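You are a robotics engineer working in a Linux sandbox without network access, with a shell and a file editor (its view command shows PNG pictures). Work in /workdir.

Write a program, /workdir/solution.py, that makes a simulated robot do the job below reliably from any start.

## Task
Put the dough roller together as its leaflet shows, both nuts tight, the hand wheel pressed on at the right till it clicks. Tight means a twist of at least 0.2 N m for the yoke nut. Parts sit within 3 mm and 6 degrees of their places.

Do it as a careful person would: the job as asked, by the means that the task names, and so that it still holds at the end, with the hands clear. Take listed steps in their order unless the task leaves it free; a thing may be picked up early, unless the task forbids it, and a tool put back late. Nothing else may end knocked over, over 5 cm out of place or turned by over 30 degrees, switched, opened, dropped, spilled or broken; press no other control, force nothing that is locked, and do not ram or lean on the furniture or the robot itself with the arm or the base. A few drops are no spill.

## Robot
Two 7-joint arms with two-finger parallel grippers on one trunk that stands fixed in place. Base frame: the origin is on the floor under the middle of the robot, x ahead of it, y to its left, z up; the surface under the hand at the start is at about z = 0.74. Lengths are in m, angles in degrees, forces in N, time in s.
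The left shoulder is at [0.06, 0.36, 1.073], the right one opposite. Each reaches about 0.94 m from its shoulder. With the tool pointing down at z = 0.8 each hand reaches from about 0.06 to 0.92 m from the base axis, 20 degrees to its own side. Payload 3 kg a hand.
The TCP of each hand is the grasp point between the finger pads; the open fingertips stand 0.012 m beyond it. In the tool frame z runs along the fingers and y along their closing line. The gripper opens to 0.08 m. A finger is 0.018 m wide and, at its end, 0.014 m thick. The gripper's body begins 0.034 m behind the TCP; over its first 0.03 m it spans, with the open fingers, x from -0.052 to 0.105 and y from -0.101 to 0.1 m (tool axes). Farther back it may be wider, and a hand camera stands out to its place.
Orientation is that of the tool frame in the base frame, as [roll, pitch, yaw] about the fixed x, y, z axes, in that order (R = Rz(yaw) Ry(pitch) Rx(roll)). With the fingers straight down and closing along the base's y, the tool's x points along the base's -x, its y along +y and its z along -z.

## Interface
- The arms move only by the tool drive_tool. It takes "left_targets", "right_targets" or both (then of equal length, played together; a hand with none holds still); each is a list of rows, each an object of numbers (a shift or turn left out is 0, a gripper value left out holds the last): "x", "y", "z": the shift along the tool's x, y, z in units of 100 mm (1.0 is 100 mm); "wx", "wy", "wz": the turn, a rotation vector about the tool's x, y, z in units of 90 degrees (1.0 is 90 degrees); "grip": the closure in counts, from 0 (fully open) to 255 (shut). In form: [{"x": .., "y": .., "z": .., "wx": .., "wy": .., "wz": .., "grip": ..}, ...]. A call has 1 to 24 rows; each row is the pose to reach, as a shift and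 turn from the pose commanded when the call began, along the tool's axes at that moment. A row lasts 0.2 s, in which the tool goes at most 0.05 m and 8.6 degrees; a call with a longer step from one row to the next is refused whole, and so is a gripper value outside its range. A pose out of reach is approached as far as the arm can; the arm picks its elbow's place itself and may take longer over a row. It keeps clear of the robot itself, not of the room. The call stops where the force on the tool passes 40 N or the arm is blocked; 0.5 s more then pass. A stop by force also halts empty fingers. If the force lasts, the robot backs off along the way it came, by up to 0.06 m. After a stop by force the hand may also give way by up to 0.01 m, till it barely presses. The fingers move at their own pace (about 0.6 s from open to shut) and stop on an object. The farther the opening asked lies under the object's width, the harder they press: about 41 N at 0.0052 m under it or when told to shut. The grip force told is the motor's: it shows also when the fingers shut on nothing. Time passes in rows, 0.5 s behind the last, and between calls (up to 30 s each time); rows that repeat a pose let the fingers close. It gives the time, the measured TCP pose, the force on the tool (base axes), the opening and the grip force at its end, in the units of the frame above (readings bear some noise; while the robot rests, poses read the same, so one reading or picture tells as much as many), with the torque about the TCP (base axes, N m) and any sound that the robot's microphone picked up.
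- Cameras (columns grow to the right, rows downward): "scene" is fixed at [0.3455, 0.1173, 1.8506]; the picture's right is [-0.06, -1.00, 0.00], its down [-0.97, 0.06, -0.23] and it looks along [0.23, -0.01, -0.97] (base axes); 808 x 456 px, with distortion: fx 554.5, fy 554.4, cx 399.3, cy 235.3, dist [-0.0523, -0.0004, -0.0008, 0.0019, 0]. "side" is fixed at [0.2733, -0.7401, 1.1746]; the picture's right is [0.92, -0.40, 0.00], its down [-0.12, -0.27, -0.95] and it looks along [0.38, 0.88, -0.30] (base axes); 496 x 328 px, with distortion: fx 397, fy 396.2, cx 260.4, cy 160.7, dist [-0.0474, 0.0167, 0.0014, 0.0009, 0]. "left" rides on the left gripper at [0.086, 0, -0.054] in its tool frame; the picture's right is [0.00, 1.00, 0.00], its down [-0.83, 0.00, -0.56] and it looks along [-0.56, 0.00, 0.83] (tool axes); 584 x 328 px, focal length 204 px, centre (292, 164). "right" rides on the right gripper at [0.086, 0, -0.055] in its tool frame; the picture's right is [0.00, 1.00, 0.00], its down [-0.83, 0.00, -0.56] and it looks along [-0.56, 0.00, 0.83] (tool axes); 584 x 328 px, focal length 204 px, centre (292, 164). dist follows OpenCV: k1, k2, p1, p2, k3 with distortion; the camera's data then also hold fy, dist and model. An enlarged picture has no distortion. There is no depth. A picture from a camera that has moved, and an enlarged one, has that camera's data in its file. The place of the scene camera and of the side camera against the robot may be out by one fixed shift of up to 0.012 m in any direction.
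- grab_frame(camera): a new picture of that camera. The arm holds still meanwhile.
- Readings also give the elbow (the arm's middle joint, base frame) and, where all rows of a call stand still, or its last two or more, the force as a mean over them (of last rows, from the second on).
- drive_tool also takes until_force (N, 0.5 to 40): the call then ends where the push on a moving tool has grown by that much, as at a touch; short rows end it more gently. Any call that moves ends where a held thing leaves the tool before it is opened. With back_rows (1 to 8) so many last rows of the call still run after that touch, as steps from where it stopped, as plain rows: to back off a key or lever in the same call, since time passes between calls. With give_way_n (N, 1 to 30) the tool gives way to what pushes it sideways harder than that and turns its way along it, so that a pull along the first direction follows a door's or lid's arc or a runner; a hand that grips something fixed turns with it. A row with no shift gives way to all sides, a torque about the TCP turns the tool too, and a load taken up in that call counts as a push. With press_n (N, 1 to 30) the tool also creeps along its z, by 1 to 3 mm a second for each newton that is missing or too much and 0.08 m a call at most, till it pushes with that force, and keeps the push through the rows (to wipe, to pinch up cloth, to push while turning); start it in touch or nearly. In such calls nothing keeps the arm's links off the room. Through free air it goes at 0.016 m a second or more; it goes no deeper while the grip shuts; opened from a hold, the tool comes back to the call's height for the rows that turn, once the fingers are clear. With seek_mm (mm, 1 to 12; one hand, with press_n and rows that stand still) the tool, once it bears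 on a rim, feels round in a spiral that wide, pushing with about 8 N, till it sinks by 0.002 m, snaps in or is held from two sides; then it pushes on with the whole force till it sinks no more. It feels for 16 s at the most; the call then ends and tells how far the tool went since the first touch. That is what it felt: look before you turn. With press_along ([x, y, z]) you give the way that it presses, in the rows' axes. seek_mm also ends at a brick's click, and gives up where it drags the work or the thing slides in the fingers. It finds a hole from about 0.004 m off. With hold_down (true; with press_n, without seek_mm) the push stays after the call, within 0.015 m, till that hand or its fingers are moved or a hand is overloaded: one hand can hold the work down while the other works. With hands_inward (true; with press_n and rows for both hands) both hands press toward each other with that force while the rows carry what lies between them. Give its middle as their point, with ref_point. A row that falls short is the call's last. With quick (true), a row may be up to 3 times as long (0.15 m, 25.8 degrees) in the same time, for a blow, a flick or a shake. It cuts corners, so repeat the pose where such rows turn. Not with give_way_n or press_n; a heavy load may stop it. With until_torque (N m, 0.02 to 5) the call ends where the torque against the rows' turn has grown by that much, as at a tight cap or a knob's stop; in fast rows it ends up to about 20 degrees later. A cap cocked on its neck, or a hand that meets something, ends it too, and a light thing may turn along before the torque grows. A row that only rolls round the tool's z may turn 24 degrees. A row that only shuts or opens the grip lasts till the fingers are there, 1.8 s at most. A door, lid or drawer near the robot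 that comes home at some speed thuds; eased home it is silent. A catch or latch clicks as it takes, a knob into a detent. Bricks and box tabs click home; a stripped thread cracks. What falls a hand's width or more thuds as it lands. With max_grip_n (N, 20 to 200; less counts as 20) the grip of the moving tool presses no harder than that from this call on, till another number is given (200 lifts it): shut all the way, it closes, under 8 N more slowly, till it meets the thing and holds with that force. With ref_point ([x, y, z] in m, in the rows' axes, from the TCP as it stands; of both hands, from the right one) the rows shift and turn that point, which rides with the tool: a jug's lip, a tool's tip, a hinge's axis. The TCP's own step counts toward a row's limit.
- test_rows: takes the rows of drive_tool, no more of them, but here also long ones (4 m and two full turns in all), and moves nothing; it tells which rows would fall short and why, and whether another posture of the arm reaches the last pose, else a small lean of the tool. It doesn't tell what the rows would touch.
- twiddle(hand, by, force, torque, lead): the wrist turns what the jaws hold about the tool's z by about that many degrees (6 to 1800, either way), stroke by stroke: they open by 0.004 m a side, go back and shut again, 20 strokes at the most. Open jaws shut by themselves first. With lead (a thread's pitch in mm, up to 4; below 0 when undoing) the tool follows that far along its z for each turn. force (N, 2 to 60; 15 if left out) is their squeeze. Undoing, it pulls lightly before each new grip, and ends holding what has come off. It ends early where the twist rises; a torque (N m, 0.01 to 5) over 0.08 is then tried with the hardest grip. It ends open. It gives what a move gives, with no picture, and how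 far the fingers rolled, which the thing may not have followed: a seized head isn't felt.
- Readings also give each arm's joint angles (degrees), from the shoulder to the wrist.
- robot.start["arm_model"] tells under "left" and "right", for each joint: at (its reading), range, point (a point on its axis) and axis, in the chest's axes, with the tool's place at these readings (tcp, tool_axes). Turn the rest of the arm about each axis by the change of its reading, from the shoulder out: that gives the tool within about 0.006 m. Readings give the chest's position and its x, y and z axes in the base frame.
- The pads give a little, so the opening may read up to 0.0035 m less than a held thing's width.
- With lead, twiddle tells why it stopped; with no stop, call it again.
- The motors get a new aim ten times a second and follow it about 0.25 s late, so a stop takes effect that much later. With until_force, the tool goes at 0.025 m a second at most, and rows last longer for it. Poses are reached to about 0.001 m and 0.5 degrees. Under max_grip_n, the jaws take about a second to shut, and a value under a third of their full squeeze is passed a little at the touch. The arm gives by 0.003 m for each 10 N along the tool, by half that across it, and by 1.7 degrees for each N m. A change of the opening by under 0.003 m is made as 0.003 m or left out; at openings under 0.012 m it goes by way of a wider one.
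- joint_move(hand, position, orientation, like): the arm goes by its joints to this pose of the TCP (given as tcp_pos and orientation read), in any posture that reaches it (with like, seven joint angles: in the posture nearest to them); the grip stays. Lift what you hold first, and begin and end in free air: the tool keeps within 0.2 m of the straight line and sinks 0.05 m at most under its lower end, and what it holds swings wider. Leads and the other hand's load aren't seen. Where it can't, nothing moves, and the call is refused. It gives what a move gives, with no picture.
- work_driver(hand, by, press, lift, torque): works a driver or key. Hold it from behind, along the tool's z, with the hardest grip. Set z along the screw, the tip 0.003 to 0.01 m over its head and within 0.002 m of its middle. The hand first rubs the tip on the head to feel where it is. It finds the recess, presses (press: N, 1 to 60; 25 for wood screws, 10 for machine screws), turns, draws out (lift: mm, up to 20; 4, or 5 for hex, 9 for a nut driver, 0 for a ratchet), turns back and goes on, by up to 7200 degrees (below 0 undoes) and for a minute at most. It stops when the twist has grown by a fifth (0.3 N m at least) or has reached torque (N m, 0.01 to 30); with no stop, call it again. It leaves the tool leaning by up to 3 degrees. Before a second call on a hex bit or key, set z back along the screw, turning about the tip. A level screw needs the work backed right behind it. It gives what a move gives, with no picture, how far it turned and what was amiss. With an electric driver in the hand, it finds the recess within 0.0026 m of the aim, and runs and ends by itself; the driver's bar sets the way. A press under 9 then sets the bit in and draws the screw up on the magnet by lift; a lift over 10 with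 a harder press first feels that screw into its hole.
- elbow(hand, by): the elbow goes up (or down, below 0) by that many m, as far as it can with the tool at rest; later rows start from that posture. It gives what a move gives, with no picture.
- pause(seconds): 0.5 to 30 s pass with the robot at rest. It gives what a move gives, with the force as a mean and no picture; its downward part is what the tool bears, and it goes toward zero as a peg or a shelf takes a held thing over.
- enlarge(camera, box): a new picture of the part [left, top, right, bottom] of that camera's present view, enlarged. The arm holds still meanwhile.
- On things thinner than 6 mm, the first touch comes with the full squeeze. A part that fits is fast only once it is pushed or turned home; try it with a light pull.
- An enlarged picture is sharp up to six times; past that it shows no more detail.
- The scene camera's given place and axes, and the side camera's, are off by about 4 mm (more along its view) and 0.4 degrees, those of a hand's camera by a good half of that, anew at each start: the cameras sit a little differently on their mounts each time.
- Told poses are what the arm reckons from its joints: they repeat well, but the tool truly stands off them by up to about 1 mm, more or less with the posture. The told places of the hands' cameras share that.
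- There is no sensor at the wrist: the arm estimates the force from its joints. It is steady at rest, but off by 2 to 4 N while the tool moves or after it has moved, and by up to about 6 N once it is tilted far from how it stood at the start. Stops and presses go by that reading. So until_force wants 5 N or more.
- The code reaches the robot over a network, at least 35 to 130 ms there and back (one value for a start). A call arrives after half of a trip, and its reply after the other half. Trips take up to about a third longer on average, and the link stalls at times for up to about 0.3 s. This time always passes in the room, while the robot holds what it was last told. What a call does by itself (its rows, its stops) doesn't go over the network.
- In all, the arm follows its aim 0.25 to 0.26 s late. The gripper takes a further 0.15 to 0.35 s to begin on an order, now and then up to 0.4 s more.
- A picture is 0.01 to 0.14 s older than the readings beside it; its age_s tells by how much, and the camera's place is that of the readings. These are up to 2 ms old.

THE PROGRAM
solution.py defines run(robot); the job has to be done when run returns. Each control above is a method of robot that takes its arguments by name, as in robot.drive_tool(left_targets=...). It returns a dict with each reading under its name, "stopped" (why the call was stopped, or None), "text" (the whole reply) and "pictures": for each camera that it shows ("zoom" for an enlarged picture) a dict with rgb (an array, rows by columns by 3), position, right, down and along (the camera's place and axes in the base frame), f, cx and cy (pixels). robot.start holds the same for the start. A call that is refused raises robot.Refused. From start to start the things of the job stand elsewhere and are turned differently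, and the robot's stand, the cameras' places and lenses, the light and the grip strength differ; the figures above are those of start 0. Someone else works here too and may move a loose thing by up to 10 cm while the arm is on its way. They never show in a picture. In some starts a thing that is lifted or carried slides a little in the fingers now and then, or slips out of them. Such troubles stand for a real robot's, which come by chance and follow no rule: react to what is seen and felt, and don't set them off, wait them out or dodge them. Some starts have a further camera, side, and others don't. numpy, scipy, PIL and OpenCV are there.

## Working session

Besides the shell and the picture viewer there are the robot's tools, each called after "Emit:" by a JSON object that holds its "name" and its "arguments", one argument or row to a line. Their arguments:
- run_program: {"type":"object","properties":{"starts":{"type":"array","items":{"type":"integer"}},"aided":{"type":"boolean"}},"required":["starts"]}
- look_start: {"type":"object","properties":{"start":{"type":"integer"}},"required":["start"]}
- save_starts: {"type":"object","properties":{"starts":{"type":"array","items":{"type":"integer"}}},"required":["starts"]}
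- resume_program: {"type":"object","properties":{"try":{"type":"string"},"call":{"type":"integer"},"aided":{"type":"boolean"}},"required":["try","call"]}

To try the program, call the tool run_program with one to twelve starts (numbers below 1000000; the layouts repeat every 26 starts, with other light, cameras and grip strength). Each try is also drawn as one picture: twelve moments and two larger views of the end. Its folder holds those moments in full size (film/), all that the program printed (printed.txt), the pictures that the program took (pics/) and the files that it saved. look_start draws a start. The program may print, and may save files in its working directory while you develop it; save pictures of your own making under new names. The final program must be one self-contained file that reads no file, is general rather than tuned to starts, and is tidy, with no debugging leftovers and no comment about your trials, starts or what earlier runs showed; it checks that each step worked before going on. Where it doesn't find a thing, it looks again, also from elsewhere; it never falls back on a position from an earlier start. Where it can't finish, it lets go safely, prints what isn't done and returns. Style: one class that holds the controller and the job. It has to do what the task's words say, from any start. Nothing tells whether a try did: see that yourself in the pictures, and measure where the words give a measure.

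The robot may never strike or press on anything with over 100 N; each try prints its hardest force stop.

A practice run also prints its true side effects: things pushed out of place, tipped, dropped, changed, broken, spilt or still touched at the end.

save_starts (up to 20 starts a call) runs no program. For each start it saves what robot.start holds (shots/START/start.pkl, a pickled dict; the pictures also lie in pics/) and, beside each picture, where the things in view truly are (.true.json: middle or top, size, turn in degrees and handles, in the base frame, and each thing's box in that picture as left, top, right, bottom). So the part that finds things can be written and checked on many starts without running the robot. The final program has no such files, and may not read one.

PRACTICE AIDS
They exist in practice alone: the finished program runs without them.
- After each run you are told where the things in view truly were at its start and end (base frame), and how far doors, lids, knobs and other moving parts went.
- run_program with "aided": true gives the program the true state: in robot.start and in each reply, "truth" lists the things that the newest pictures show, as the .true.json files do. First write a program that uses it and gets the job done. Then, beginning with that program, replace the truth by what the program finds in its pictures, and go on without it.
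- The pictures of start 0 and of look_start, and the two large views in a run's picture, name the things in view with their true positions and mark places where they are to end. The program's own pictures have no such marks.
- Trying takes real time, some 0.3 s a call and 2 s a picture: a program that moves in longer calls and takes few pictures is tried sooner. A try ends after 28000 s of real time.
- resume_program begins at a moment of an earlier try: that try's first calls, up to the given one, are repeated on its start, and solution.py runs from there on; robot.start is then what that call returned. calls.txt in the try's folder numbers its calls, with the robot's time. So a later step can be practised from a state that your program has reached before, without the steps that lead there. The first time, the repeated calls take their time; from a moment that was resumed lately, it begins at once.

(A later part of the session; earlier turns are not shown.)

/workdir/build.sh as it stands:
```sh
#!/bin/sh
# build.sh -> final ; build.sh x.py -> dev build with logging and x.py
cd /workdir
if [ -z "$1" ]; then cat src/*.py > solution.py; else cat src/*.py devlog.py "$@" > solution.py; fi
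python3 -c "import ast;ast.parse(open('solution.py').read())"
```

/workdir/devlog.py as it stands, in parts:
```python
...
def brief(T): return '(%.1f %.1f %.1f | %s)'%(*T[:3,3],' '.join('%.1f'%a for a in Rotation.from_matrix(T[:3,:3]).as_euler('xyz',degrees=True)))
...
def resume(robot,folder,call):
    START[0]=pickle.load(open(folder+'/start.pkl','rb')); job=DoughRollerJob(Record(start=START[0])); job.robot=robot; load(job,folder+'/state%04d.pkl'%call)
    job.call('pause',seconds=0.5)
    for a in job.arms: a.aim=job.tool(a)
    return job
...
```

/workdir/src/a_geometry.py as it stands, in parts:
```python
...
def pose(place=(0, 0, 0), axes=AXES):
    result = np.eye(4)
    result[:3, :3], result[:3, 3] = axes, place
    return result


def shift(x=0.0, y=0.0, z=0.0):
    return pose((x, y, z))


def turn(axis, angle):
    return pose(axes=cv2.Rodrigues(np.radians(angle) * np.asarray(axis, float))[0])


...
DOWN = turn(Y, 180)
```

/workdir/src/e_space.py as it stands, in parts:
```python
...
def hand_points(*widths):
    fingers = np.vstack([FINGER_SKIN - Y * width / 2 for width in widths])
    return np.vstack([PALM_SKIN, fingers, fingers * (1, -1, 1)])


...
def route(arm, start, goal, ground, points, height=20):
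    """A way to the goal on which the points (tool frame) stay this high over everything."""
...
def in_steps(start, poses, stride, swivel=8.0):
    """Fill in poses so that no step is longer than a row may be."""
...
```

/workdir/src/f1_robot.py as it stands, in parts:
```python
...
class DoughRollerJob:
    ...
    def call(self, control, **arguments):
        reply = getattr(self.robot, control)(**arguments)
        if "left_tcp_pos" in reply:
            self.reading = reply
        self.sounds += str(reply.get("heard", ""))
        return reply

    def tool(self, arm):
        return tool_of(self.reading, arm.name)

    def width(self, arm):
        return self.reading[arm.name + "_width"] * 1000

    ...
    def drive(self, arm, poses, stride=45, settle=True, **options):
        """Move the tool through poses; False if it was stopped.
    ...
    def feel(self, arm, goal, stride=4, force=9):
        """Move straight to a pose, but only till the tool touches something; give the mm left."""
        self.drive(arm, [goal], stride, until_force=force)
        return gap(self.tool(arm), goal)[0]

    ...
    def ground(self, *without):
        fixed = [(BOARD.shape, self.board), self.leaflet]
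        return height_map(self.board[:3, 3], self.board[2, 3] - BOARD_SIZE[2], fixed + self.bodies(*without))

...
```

Emit:
{"name": "resume_program", "arguments": {
  "try": "025_start10",
  "call": 449,
  "aided": true
}}

```text
start 10: the program ran to its end; ended at 977 s after 79 calls; force stops 0; side effects: none; picture: runs/026_start10/film.png
truly, at the start (base frame, m): roller frame middle [0.668, -0.004, 0.818], turned -135.0 degrees; drive roller middle [0.92, 0.121, 0.772], turned -45.0 degrees; pressure roller middle [0.877, 0.177, 0.772], turned -45.0 degrees; bronze bearing middle [0.655, 0.201, 0.763], turned -126.0 degrees; blue spacer middle [0.857, 0.33, 0.77], turned -91.0 degrees; roller yoke middle [0.611, -0.202, 0.758], turned -134.0 degrees; dough chute middle [0.554, 0.088, 0.759], turned -123.0 degrees; bronze bearing middle [0.786, 0.078, 0.763], turned 166.0 degrees; blue spacer middle [0.638, 0.15, 0.77], turned 148.0 degrees; roller yoke middle [0.526, -0.219, 0.758], turned 144.0 degrees; dough chute middle [0.371, -0.095, 0.759], turned 78.0 degrees; yoke nut middle [0.504, -0.067, 0.759], turned 162.0 degrees; yoke nut middle [0.453, -0.182, 0.759], turned 87.0 degrees; hand wheel middle [0.473, -0.299, 0.792], turned 135.0 degrees; dough roller board middle [0.647, 0.018, 0.755], turned -135.0 degrees; dough roller leaflet middle [0.88, -0.2, 0.873], turned -132.0 degrees
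truly, at the end (base frame, m): roller frame middle [0.669, -0.004, 0.818], turned -135.0 degrees; drive roller middle [0.663, -0.01, 0.818], turned 135.0 degrees; pressure roller middle [0.669, -0.004, 0.855], turned 135.0 degrees; bronze bearing middle [0.615, -0.057, 0.808], turned 45.0 degrees; blue spacer middle [0.616, -0.056, 0.837], turned -135.0 degrees; roller yoke middle [0.615, -0.057, 0.869], turned -136.0 degrees; dough chute middle [0.554, 0.088, 0.759], turned -123.0 degrees; bronze bearing middle [0.722, 0.049, 0.808], turned -135.0 degrees; blue spacer middle [0.722, 0.049, 0.837], turned -136.0 degrees; roller yoke middle [0.722, 0.049, 0.869], turned -135.0 degrees; dough chute middle [0.371, -0.095, 0.759], turned 78.0 degrees; yoke nut middle [0.629, -0.07, 0.882], turned -14.0 degrees; yoke nut middle [0.735, 0.035, 0.882], turned -170.0 degrees; hand wheel middle [0.473, -0.299, 0.792], turned 135.0 degrees; dough roller board middle [0.647, 0.018, 0.755], turned -135.0 degrees; dough roller leaflet middle [0.88, -0.2, 0.873], turned -132.0 degrees
 (735.2 35.4 892.0 | 179.8 -0.4 -36.8) F [-3.3, -0.5, 0.3] T [-0.17, 0.09, 0.09] w26.2 q7 -176.4   [([0.735, 0.035, 0.884], -54.0)]
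open     t932 (735.8 35.5 892.0 | -179.3 0.0 -119.7) F [-0.3, 0.7, 0.4] T [-0.1, 0.02, -0.01] w40.2 q7 81.7   
shut     t933 (735.3 35.8 891.9 | -179.4 0.0 -119.8) F [-2.0, 1.7, 1.0] T [0.0, 0.08, -0.07] w26.7 q7 81.7   
stroke   t939 (735.6 35.1 891.3 | 179.9 -0.5 -36.7) F [-4.2, -0.2, -0.3] T [-0.07, -0.03, 0.09] w26.2 q7 -176.4   [([0.735, 0.035, 0.883], 36.0)]
open     t945 (736.1 35.7 891.0 | -179.5 -0.4 -119.7) F [0.1, 0.1, 0.8] T [-0.04, 0.08, 0.02] w40.2 q7 81.5   
shut     t946 (735.6 36.0 891.0 | -179.6 -0.4 -119.7) F [-2.6, 1.3, 0.6] T [0.06, 0.07, -0.04] w26.7 q7 81.4   
stroke   t952 (735.5 34.8 890.4 | 180.0 -0.3 -36.4) F [-4.1, -0.3, 1.2] T [0.01, -0.01, -0.06] w26.2 q7 -176.0   [([0.735, 0.035, 0.883], 126.0)]
open     t957 (736.2 35.3 890.2 | -179.4 -0.1 -120.3) F [0.2, -0.6, 0.1] T [-0.03, 0.02, -0.11] w40.2 q7 81.0   
shut     t958 (735.5 35.6 890.2 | -179.5 -0.2 -120.3) F [-2.2, 1.1, 1.1] T [-0.03, 0.19, -0.04] w26.5 q7 81.0   
stroke   t964 (735.7 35.1 889.7 | 179.9 -0.5 -36.6) F [-2.6, -0.8, 1.1] T [0.0, 0.11, -0.02] w26.2 q7 -176.2   [([0.735, 0.035, 0.882], -143.0)]
open     t970 (736.2 35.7 889.7 | -179.2 0.0 -119.8) F [1.1, 0.4, 1.2] T [0.02, 0.01, 0.03] w40.2 q7 81.6   
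shut     t971 (735.8 36.2 889.3 | -179.7 0.0 -119.7) F [-1.1, 2.9, 0.8] T [0.04, 0.18, 0.02] w26.5 q7 81.6   
stroke   t972 (736.1 35.7 889.4 | -179.7 0.2 -153.8) F [0.9, 1.1, -1.1] T [-0.14, 0.07, 0.09] w26.2 q7 50.1 stopped in row 5 (left hand): the torque grew by the amount asked; the commanded pose is now the measured one  [([0.735, 0.035, 0.882], -169.0)]
more     t973 (736.2 35.6 889.4 | -179.9 0.2 -159.6) F [1.3, 0.3, 0.4] T [0.05, 0.07, -0.11] w26.2 q7 44.8 stopped in row 3 (left hand): the torque grew by the amount asked; the commanded pose is now the measured one  [([0.735, 0.035, 0.882], -170.0)]
more     t974 (736.2 35.6 889.5 | 180.0 0.2 -159.9) F [0.8, 1.2, -0.1] T [-0.16, 0.03, 0.06] w26.2 q7 44.6 stopped in row 2 (left hand): the torque grew by the amount asked; the commanded pose is now the measured one  [([0.735, 0.035, 0.882], -170.0)]
more     t976 (736.1 35.2 889.4 | -180.0 0.1 -179.9) F [1.1, 0.8, 0.0] T [-0.1, 0.0, 0.03] w26.2 q7 26.1   [([0.735, 0.035, 0.882], -170.0)]
open     t977 (736.1 35.2 889.4 | -180.0 0.2 -179.9) F [1.2, 1.0, -0.1] T [-0.09, 0.03, 0.03] w40.2 q7 26.1   [([0.735, 0.035, 0.882], -170.0)]
```

```bash
cd /workdir; cat runs/026_start10/printed.txt | cut -c1-170 | head -28
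```

```text
start    t860 (736.1 35.9 897.0 | 179.5 -0.5 4.8) F [-0.1, 1.7, -0.8] T [-0.11, -0.02, 0.0] w26.2 q7 -137.4   [([0.734, 0.036, 0.89], 22.0)]
back     t862 (736.4 36.3 897.4 | 179.6 -0.1 83.6) F [2.1, 0.3, 1.3] T [-0.02, 0.19, -0.15] w26.2 q7 -63.7   
back     t864 (735.9 35.7 898.5 | -179.9 0.7 166.0) F [0.4, 1.2, 3.6] T [-0.05, 0.14, -0.06] w26.2 q7 12.8   
back     t866 (735.7 35.7 898.5 | -179.5 -0.1 -107.1) F [-0.2, 1.9, 2.5] T [-0.18, -0.01, 0.02] w26.2 q7 93.6   
press    t867 (735.8 35.7 898.5 | -179.5 -0.1 -107.2) F [-0.8, 1.6, 4.1] T [-0.2, 0.0, 0.03] w26.2 q7 93.5   [([0.737, 0.037, 0.891], -90.0)]
fwd      t869 (734.7 35.7 895.5 | -179.8 0.3 156.9) F [-3.4, 1.9, 1.7] T [0.2, -0.11, 0.0] w26.2 q7 4.5   [([0.735, 0.035, 0.888], 171.0)]
fwd      t871 (735.1 35.7 895.3 | 179.9 0.0 56.6) F [-4.1, 2.5, 0.9] T [0.03, 0.11, -0.11] w26.2 q7 -88.7   [([0.735, 0.035, 0.888], 71.0)]
fwd      t874 (735.2 35.3 895.1 | 179.9 -0.3 -49.8) F [-3.8, 0.0, 0.4] T [-0.04, -0.02, -0.01] w26.2 q7 -188.7   [([0.735, 0.035, 0.887], -35.0)]
pull     t875 (735.2 35.3 895.1 | 179.9 -0.3 -49.8) F [-1.1, -1.7, -7.8] T [-0.1, -0.01, -0.05] w26.2 q7 -188.7   [([0.735, 0.035, 0.887], -35.0)]
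down     t875 (735.2 35.3 895.1 | 180.0 -0.3 -49.8) F [-3.6, 0.0, -0.8] T [-0.06, 0.08, -0.06] w26.2 q7 -188.7   
open     t881 (736.4 35.4 895.5 | -179.3 0.0 -120.7) F [0.4, 1.7, 1.6] T [-0.1, 0.06, -0.02] w40.2 q7 80.8   
shut     t882 (735.3 36.1 895.4 | -179.5 0.0 -120.7) F [-2.8, 3.3, 1.2] T [-0.03, 0.22, -0.07] w26.7 q7 80.8   
stroke   t888 (734.5 35.8 894.7 | 179.8 -0.2 -37.0) F [-6.1, 0.3, -1.7] T [-0.03, 0.21, 0.02] w26.7 q7 -176.7   [([0.735, 0.035, 0.887], 47.0)]
open     t894 (736.1 35.7 894.8 | -179.4 0.0 -119.4) F [-0.3, -0.1, 0.9] T [-0.07, -0.04, -0.02] w39.7 q7 82.1   
shut     t895 (735.6 36.0 894.7 | -179.5 0.0 -119.4) F [-1.9, 1.2, 1.1] T [0.1, 0.03, -0.02] w26.2 q7 82.1   
stroke   t900 (734.4 35.6 894.0 | 179.8 -0.1 -36.7) F [-8.9, 2.4, 0.8] T [0.02, -0.07, -0.01] w26.2 q7 -176.5   [([0.735, 0.035, 0.886], 129.0)]
open     t906 (736.0 35.4 893.9 | -179.5 -0.2 -120.2) F [0.4, 1.0, -0.1] T [-0.05, -0.05, 0.01] w40.2 q7 81.2   
shut     t907 (735.3 35.7 893.8 | -179.7 -0.2 -120.2) F [-1.3, 2.2, 0.1] T [-0.07, 0.13, -0.04] w26.2 q7 81.2   
stroke   t913 (734.6 35.7 892.9 | 180.0 -0.2 -36.4) F [-6.4, 1.8, -0.8] T [-0.07, 0.25, -0.02] w26.2 q7 -176.1   [([0.735, 0.035, 0.885], -142.0)]
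open     t919 (735.8 35.8 892.5 | -179.4 -0.2 -119.7) F [0.4, 0.5, 0.9] T [0.04, 0.18, -0.04] w40.2 q7 81.5   
shut     t920 (735.5 36.0 892.4 | -179.4 -0.2 -119.8) F [-1.0, 1.3, 1.9] T [0.08, 0.2, -0.08] w26.5 q7 81.5   
stroke   t926 (735.2 35.4 892.0 | 179.8 -0.4 -36.8) F [-3.3, -0.5, 0.3] T [-0.17, 0.09, 0.09] w26.2 q7 -176.4   [([0.735, 0.035, 0.884], -54.0)]
open     t932 (735.8 35.5 892.0 | -179.3 0.0 -119.7) F [-0.3, 0.7, 0.4] T [-0.1, 0.02, -0.01] w40.2 q7 81.7   
shut     t933 (735.3 35.8 891.9 | -179.4 0.0 -119.8) F [-2.0, 1.7, 1.0] T [0.0, 0.08, -0.07] w26.7 q7 81.7   
stroke   t939 (735.6 35.1 891.3 | 179.9 -0.5 -36.7) F [-4.2, -0.2, -0.3] T [-0.07, -0.03, 0.09] w26.2 q7 -176.4   [([0.735, 0.035, 0.883], 36.0)]
open     t945 (736.1 35.7 891.0 | -179.5 -0.4 -119.7) F [0.1, 0.1, 0.8] T [-0.04, 0.08, 0.02] w40.2 q7 81.5   
shut     t946 (735.6 36.0 891.0 | -179.6 -0.4 -119.7) F [-2.6, 1.3, 0.6] T [0.06, 0.07, -0.04] w26.7 q7 81.4   
stroke   t952 (735.5 34.8 890.4 | 180.0 -0.3 -36.4) F [-4.1, -0.3, 1.2] T [0.01, -0.01, -0.06] w26.2 q7 -176.0   [([0.735, 0.035, 0.883], 126.0)]
```

```bash
cd /workdir; cat > x10.py <<'E'
def run(robot):
    job=resume(robot,'/workdir/runs/025_start10',430); arm=job.arms[0]; n=arm.name
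    def show(tag,truth=False):
        r=job.reading; t=''
        extra=[l for l in r['text'].split('\n') if l and not l.startswith(('stops so far','hardest press','left_','right_','chest','time','left joints','right joints','every row','stopped'))]
        if truth:
            q=job.call('enlarge',camera='left',box=[0,0,584,328])
            t=[(x['centre'],x.get('yaw')) for x in q.get('truth',[]) if x['name'] in('yoke nut','roller frame') and x['centre'][0]>0.65]
        print('%-8s t%.0f'%(tag,r['time']),brief(job.tool(arm)),'F',r[n+'_wrist_force'],'w%.1f'%job.width(arm),r.get('stopped') or '',r.get('heard') or '',t,extra)
    show('start',True); a=job.tool(arm)
    for off in ((0,0),(-1,-0.5),(1.5,0.5),(-3,-3)):
        job.drive(arm,[shift(z=6)@job.tool(arm),shift(*off,6)@a])
        job.feel(arm,shift(*off,-6)@a,2); show('touch',True)
        job.call('drive_tool',left_targets=[{}]*2,press_n=8,seek_mm=4); arm.aim=job.tool(arm); show('seek',True)
    # elbow trials
    job.drive(arm,[shift(z=60)@job.tool(arm)])
    def el(tag):
        r=job.reading; print('%-8s t%.1f'%(tag,r['time']),brief(job.tool(arm)),r[n+'_joint angles'],r[n+'_elbow'],r.get('stopped') or '',[l for l in r['text'].split('\n') if 'elbow' in l and not l.startswith(('left_','right_'))])
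    def up():
        job.call('elbow',hand=n,by=0.2); el('  up')
    el('here'); up(); up()
    for name,goal in (('home',arm.home),('in',arm.perches[-1]),('far',pose((620,480,900))@turn(Z,-100)@DOWN),('in',arm.perches[-1]),('near',pose((400,380,900))@turn(Z,60)@turn(X,25)@DOWN),('cross',pose((500,-100,900))@turn(Z,100)@DOWN),('home',arm.home)):
        way=in_steps(arm.aim,route(arm,job.tool(arm),goal,job.ground(),hand_points(30)),45)
        for k in range(0,len(way),8):
            job.drive(arm,way[k:k+8]); el(name)
        up()
E
./build.sh x10.py
```

```text
(no output)
```

Emit:
{"name": "resume_program", "arguments": {
  "try": "025_start10",
  "call": 449,
  "aided": true
}}

```text
start 10: the program ran to its end; ended at 961 s after 60 calls; force stops 0; side effects: none; picture: runs/027_start10/film.png
truly, at the start (base frame, m): roller frame middle [0.668, -0.004, 0.818], turned -135.0 degrees; drive roller middle [0.92, 0.121, 0.772], turned -45.0 degrees; pressure roller middle [0.877, 0.177, 0.772], turned -45.0 degrees; bronze bearing middle [0.655, 0.201, 0.763], turned -126.0 degrees; blue spacer middle [0.857, 0.33, 0.77], turned -91.0 degrees; roller yoke middle [0.611, -0.202, 0.758], turned -134.0 degrees; dough chute middle [0.554, 0.088, 0.759], turned -123.0 degrees; bronze bearing middle [0.786, 0.078, 0.763], turned 166.0 degrees; blue spacer middle [0.638, 0.15, 0.77], turned 148.0 degrees; roller yoke middle [0.526, -0.219, 0.758], turned 144.0 degrees; dough chute middle [0.371, -0.095, 0.759], turned 78.0 degrees; yoke nut middle [0.504, -0.067, 0.759], turned 162.0 degrees; yoke nut middle [0.453, -0.182, 0.759], turned 87.0 degrees; hand wheel middle [0.473, -0.299, 0.792], turned 135.0 degrees; dough roller board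 middle [0.647, 0.018, 0.755], turned -135.0 degrees; dough roller leaflet middle [0.88, -0.2, 0.873], turned -132.0 degrees
truly, at the end (base frame, m): roller frame middle [0.668, -0.002, 0.818], turned -134.0 degrees; drive roller middle [0.662, -0.009, 0.818], turned 136.0 degrees; pressure roller middle [0.668, -0.002, 0.855], turned 136.0 degrees; bronze bearing middle [0.616, -0.056, 0.808], turned 46.0 degrees; blue spacer middle [0.616, -0.056, 0.837], turned -134.0 degrees; roller yoke middle [0.615, -0.056, 0.869], turned -134.0 degrees; dough chute middle [0.554, 0.088, 0.759], turned -123.0 degrees; bronze bearing middle [0.72, 0.052, 0.808], turned -134.0 degrees; blue spacer middle [0.72, 0.051, 0.837], turned -134.0 degrees; roller yoke middle [0.72, 0.051, 0.869], turned -134.0 degrees; dough chute middle [0.371, -0.095, 0.759], turned 78.0 degrees; yoke nut middle [0.629, -0.069, 0.882], turned -13.0 degrees; yoke nut middle [0.734, 0.038, 0.888], turned 20.0 degrees; hand wheel middle [0.473, -0.299, 0.792], turned 135.0 degrees
22, 1.1039]  []
in       t926.1 (89.4 86.6 1173.1 | 180.0 0.2 96.2) [163.6, 98.7, -144.9, 139.5, 48.0, 129.7, -71.0] [-0.2358, 0.224, 1.092]  []
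  up     t927.0 (89.6 86.6 1173.1 | -179.8 0.1 96.1) [163.6, 98.5, -144.8, 139.5, 47.9, 129.8, -71.0] [-0.236, 0.2231, 1.093]  []
near     t930.0 (246.4 128.4 1078.7 | 171.3 0.2 146.4) [158.4, 90.8, -127.0, 151.7, 49.2, 102.4, -33.8] [-0.21, 0.1821, 1.1181]  []
near     t932.1 (377.0 295.3 967.6 | 161.2 -0.1 -155.9) [122.1, 83.4, -105.1, 152.9, 54.9, 88.5, -7.7] [-0.0381, 0.0543, 1.1311]  []
near     t933.8 (399.9 380.7 899.0 | 155.0 -0.1 -119.6) [97.3, 82.1, -92.5, 145.8, 59.0, 90.5, 12.9] [0.1021, 0.0401, 1.1201]  []
  up     t935.5 (399.7 380.6 899.0 | 155.0 -0.1 -119.7) [100.6, 41.6, -94.0, 149.8, 31.7, 63.5, 35.1] [0.1029, 0.1429, 1.313]  []
cross    t937.8 (415.6 302.3 899.3 | 158.9 -0.3 -171.8) [122.4, 37.5, -97.6, 156.4, 27.2, 44.3, 5.3] [0.0311, 0.1608, 1.3299]  []
cross    t940.0 (434.2 212.8 899.3 | 163.8 0.1 128.4) [136.6, 22.1, -103.9, 160.1, 17.5, 20.8, -35.0] [0.0421, 0.233, 1.3729]  []
cross    t942.5 (453.2 123.9 899.2 | 168.4 -0.1 69.0) [133.1, -0.4, -102.7, 152.7, -8.7, 16.0, -72.6] [0.133, 0.32, 1.389]  []
cross    t944.6 (471.7 33.8 899.4 | 173.1 0.0 9.2) [148.7, -27.1, -113.2, 134.0, -35.6, 35.1, -109.3] [0.2471, 0.385, 1.339]  []
cross    t946.8 (490.5 -55.6 899.8 | 177.7 -0.2 -50.5) [162.8, -47.5, -112.4, 113.0, -50.8, 57.4, -155.4] [0.3249, 0.362, 1.263]  []
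cross    t948.1 (499.2 -96.6 900.2 | 179.7 0.0 -77.6) [163.8, -81.9, -91.2, 102.3, -82.1, 87.1, -171.8] [0.384, 0.3682, 1.1158]  []
  up     t949.0 (499.1 -96.1 900.3 | 179.7 0.0 -77.4) [163.7, -80.8, -92.0, 102.4, -81.1, 86.1, -171.8] [0.3832, 0.3689, 1.121]  []
home     t951.2 (465.2 4.7 953.6 | 179.7 -0.2 -24.9) [143.9, -74.4, -85.0, 121.9, -74.1, 85.5, -118.9] [0.3531, 0.472, 1.1651]  []
home     t953.4 (428.9 117.3 1014.0 | 179.6 -0.1 34.8) [119.7, -69.8, -72.0, 137.6, -63.6, 86.3, -65.5] [0.2709, 0.5709, 1.206]  []
home     t955.7 (390.1 231.7 1074.3 | 179.9 0.1 94.8) [93.0, -70.4, -55.1, 146.9, -50.7, 90.7, -18.8] [0.1419, 0.6379, 1.2229]  []
home     t957.8 (384.7 344.3 1135.2 | -179.9 -0.1 154.6) [69.6, -68.5, -44.4, 143.9, -40.7, 95.6, 19.8] [0.019, 0.6348, 1.244]  []
home     t959.4 (328.8 417.0 1173.5 | 179.7 0.1 -167.7) [51.4, -72.7, -35.0, 144.3, -34.4, 102.5, 43.6] [-0.0791, 0.61, 1.2321]  []
  up     t961.3 (329.1 416.8 1174.0 | -180.0 0.0 -168.1) [-1.9, -53.3, -6.8, 147.4, -5.5, 85.8, 6.4] [-0.145, 0.3629, 1.3269]  []
```

```bash
cd /workdir; ls; wc -l src/*.py; cat build.sh; head -c 6000 runs/027_start10/printed.txt
```

```text
build.sh
cal_left0.pkl
cams.py
dev.py
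devlog.py
e1.py
e2.py
e3.py
e4.py
e5.py
e6.py
e7.py
e8.py
e9.py
ed.py
empty.py
emu.py
ex1.py
ex2.py
ex3.py
ex4.py
exlib.py
g1.py
g1b.py
g2.py
geo.py
kin_test.py
lg.py
mont.py
off.py
pics
pm.py
runs
sf.py
shots
show.py
solution.py
src
start0
t1.py
t10.py
t11.py
t12.py
t13.py
t14.py
t15.py
t16.py
t17.py
t18.py
t19.py
t2.py
t20.py
t21.py
t22.py
t23.py
t24.py
t3.py
t4.py
t5.py
t6.py
t7.py
t8.py
t9.py
t_kin.py
t_v1.py
t_v2.py
tmp
v
x1.py
x10.py
x2.py
x3.py
x4.py
x5.py
x6.py
x7.py
x8.py
x9.py
   78 src/a_geometry.py
  230 src/b_shapes.py
  256 src/c_vision.py
  223 src/d_parts.py
  241 src/e_space.py
  155 src/f1_robot.py
  145 src/f2_find.py
  173 src/f3_plan.py
  277 src/f4_work.py
 1778 total
#!/bin/sh
# build.sh -> final ; build.sh x.py -> dev build with logging and x.py
cd /workdir
if [ -z "$1" ]; then cat src/*.py > solution.py; else cat src/*.py devlog.py "$@" > solution.py; fi
python3 -c "import ast;ast.parse(open('solution.py').read())"
start    t860 (736.1 35.9 897.0 | 179.5 -0.5 4.8) F [-0.2, 1.6, -0.8] w26.2   [([0.668, -0.004, 0.818], -135.0), ([0.734, 0.036, 0.89], 22.0)] []
touch    t862 (736.3 35.7 895.5 | 179.6 -0.5 4.8) F [0.3, 1.0, 1.8] w26.2 stopped in row 6 (left hand): the force on the tool changed by as much as was asked; the commanded pose now lies on the row's line, as far along as the tool got  [([0.668, -0.004, 0.818], -135.0), ([0.735, 0.036, 0.888], 22.0)] []
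seek     t867 (736.4 35.7 895.3 | 179.5 -0.9 4.9) F [1.3, 0.3, 2.8] w26.2 stopped in row 2 (left hand): it sank and bears again, or is held from two sides; the commanded pose is now the measured one  [([0.668, -0.004, 0.818], -135.0), ([0.735, 0.036, 0.888], 21.0)] ['the left tool went since the first touch: [0.0001, 0.0, -0.0001]']
touch    t869 (735.9 36.8 895.3 | 179.5 -1.0 4.6) F [9.6, 0.7, -5.9] w26.2   [([0.668, -0.003, 0.818], -135.0), ([0.734, 0.037, 0.888], 21.0)] []
seek     t874 (735.9 36.8 895.2 | 179.3 -0.7 4.6) F [0.5, 1.0, 2.1] w26.2 stopped in row 2 (left hand): it sank and bears again, or is held from two sides; the commanded pose is now the measured one  [([0.668, -0.003, 0.818], -135.0), ([0.734, 0.037, 0.888], 20.0)] ['the left tool went since the first touch: [0.0, 0.0, -0.0001]']
touch    t877 (736.0 36.8 895.3 | 179.6 -0.2 4.6) F [-0.3, 0.4, -0.4] w26.2 stopped in row 3 (left hand): the force on the tool changed by as much as was asked; the commanded pose now lies on the row's line, as far along as the tool got  [([0.668, -0.003, 0.818], -135.0), ([0.734, 0.037, 0.888], 20.0)] []
seek     t884 (736.1 36.8 894.8 | 179.8 -0.2 4.6) F [-2.5, 1.9, 1.9] w26.2 stopped in row 2 (left hand): it sank and bears again, or is held from two sides; the commanded pose is now the measured one  [([0.668, -0.003, 0.818], -135.0), ([0.734, 0.037, 0.888], 20.0)] ['the left tool went since the first touch: [0.0001, 0.0, -0.0005]']
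touch    t886 (735.9 36.7 894.9 | 179.7 -0.9 5.3) F [-0.7, 0.6, 0.7] w26.2 stopped in row 4 (left hand): the force on the tool changed by as much as was asked; the commanded pose now lies on the row's line, as far along as the tool got  [([0.668, -0.003, 0.818], -135.0), ([0.734, 0.037, 0.888], 20.0)] []
seek     t891 (736.0 36.8 894.8 | 179.5 -0.8 5.2) F [-0.2, -0.1, 0.9] w26.2 stopped in row 2 (left hand): it sank and bears again, or is held from two sides; the commanded pose is now the measured one  [([0.668, -0.003, 0.818], -135.0), ([0.734, 0.037, 0.888], 20.0)] ['the left tool went since the first touch: [0.0, 0.0, -0.0001]']
here     t892.2 (736.5 36.6 954.8 | 179.3 -0.9 5.3) [4.8, 47.1, 31.0, 71.6, -24.2, 66.6, -137.9] [0.335, 0.294, 1.236] stopped in row 2 (left hand): the held thing left the tool; the commanded pose is now the measured one []
  up     t893.2 (736.4 36.6 954.7 | 179.4 -0.8 5.2) [9.1, 45.5, 24.3, 71.7, -18.6, 65.6, -140.5] [0.329, 0.282, 1.241]  []
  up     t894.2 (736.5 36.5 955.0 | 179.4 -0.8 5.2) [14.6, 44.0, 15.9, 72.0, -12.0, 64.6, -143.5] [0.3219, 0.2681, 1.2449]  []
home     t896.6 (622.2 143.0 1015.9 | 179.8 -0.6 57.5) [13.9, 12.3, 7.8, 111.2, -2.7, 56.4, -99.5] [0.1998, 0.3139, 1.3639]  []
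home     t898.8 (491.5 264.8 1085.5 | 179.7 -0.2 117.2) [8.2, -19.1, 4.1, 136.8, 1.1, 62.1, -51.3] [0.034, 0.358, 1.3991]  []
home     t900.9 (371.9 387.6 1156.3 | 179.9 0.2 177.2) [-8.6, -45.8, 2.7, 146.3, 1.9, 79.1, -9.9] [-0.1062, 0.3309, 1.3528]  []
home     t901.9 (329.0 417.6 1173.2 | -179.8 0.1 -168.1) [-14.3, -53.1, 1.4, 147.7, 1.3, 85.3, -1.6] [-0.1359, 0.308, 1.3289]  []
  up     t902.7 (329.1 417.2 1173.4 | -179.9 0.0 -168.3) [-14.2, -52.9, 1.5, 147.6, 1.3, 85.3, -1.7] [-0.1359, 0.308, 1.3289]  []
in       t904.9 (282.2 197.8 1173.0 | 179.7 -0.2 143.8) [12.4, -55.5, 15.9, 147.1, 12.7, 87.5, -15.2] [-0.155, 0.384, 1.3171]  []
in       t906.9 (89.5 87.1 1173.8 | -179.9 0.0 96.0) [39.1, -62.6, 27.7, 146.0, 24.5, 93.4, -29.8] [-0.1561, 0.486, 1.283]  []
  up     t908.6 (89.6 86.8 1173.7 | -179.8 0.0 96.1) [80.3, -53.0, 2.4, 147.6, 2.0, 85.5, -2.3] [0.0231, 0.5589, 1.329]  []
far      t910.8 (318.2 138.6 1093.7 | -179.4 0.2 91.5) [67.6, -42.4, -23.7, 150.6, -16.1, 70.3, -33.3] [0.0311, 0.518, 1.357]  []
far      t913.0 (421.3 333.1 1002.6 | -179.7 -0.1 86.1) [54.5, -41.3, -50.2, 154.9, -35.9, 60.2, -61.5] [0.013, 0.5339, 1.345]  []
far      t915.1 (599.1 463.0 912.2 | 180.0 -0.1 80.6) [104.9, -31.4, -113.9, 124.9, -39.5, 48.6, -83.4] [0.1829, 0.5271, 1.3251]  []
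far      t916.6 (619.4 479.6 900.7 | 179.9 -0.3 80.1) [108.9, -35.5, -118.1, 120.0, -42.3, 49.8, -84.0] [0.198, 0.54, 1.3082]  []
  up     t918.1 (619.5 479.6 900.8 | 179.9 0.1 80.0) [138.0, -20.4, -149.7, 122.1, -15.2, 41.1, -101.7] [0.219, 0.4471, 1.344]  []
in       t921.1 (464.8 365.6 980.0 | -180.0 0.2 84.6) [136.1, 23.0, -136.0, 151.1, 21.7, 48.1, -112.6] [0.05, 0.2712, 1.387]  []
in       t923.2 (356.7 196.2 1070.9 | 179.8 -0.1 89.7) [148.1, 62.3, -129.9, 150.7, 43.1, 82.5, -100.0] [-0.1228, 0.1709, 1.2671]  []
in       t925.4 (116.1 77.8 1161.9 | -180.0 0.2 95.2) [163.6, 96.0, -141.4, 140.6, 49.4, 124.9, -72.2] [-0.2331, 0.22, 1.1039]  []
in       t926.1 (89.4 86.6 1173.1 | 180.0 0.2 96.2) [163.6, 98.7, -144.9, 139.5, 48.0, 129.7, -71.0] [-0.2358, 0.224, 1.092]  []
  up     t927.0 (89.6 86.6 1173.1 | -179.8 0.1 96.1) [163.6, 98.5, -144.8, 139.5, 47.9, 129.8, -71.0] [-0.236, 0.2231, 1.093]  []
near     t930.0 (246.4 128.4 1078.7 | 171.3 0.2 146.4) [158.4, 90.8, -127.0, 151.7, 49.2, 102.4, -33.8] [-0.21, 0.1821, 1.1181]  []
near     t932.1 (377.0 295.3 967.6 | 161.2 -0.1 -155.9) [122.1, 83.4, -105.1, 152.9, 54.9, 88.5, -7.7] [-0.0381, 0.0543, 1.1311]  []
near     t933.8 (399.9 380.7 899.0 | 155.0 -0.1 -119.6) [97.3, 82.1, -92.5, 145.8, 59.0, 90.5, 12.9] [0.1021, 0.0401, 1.1201]  []
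  up     t935.5 (399.7 380.6 899.0 | 155.0 -0.1 -119.7) [100.6, 41.6, -94.0, 149.8, 31.7, 63.5, 35.1] [0.1029, 0.1429, 1.313]  []
cross    t937.8 (415.6 302.3 899.3 | 158.9 -0.3 -171.8) [122.4, 37.5, -97.6, 156.4, 27.2, 44.3, 5.3] [0.0311, 0.1608, 1.32
```

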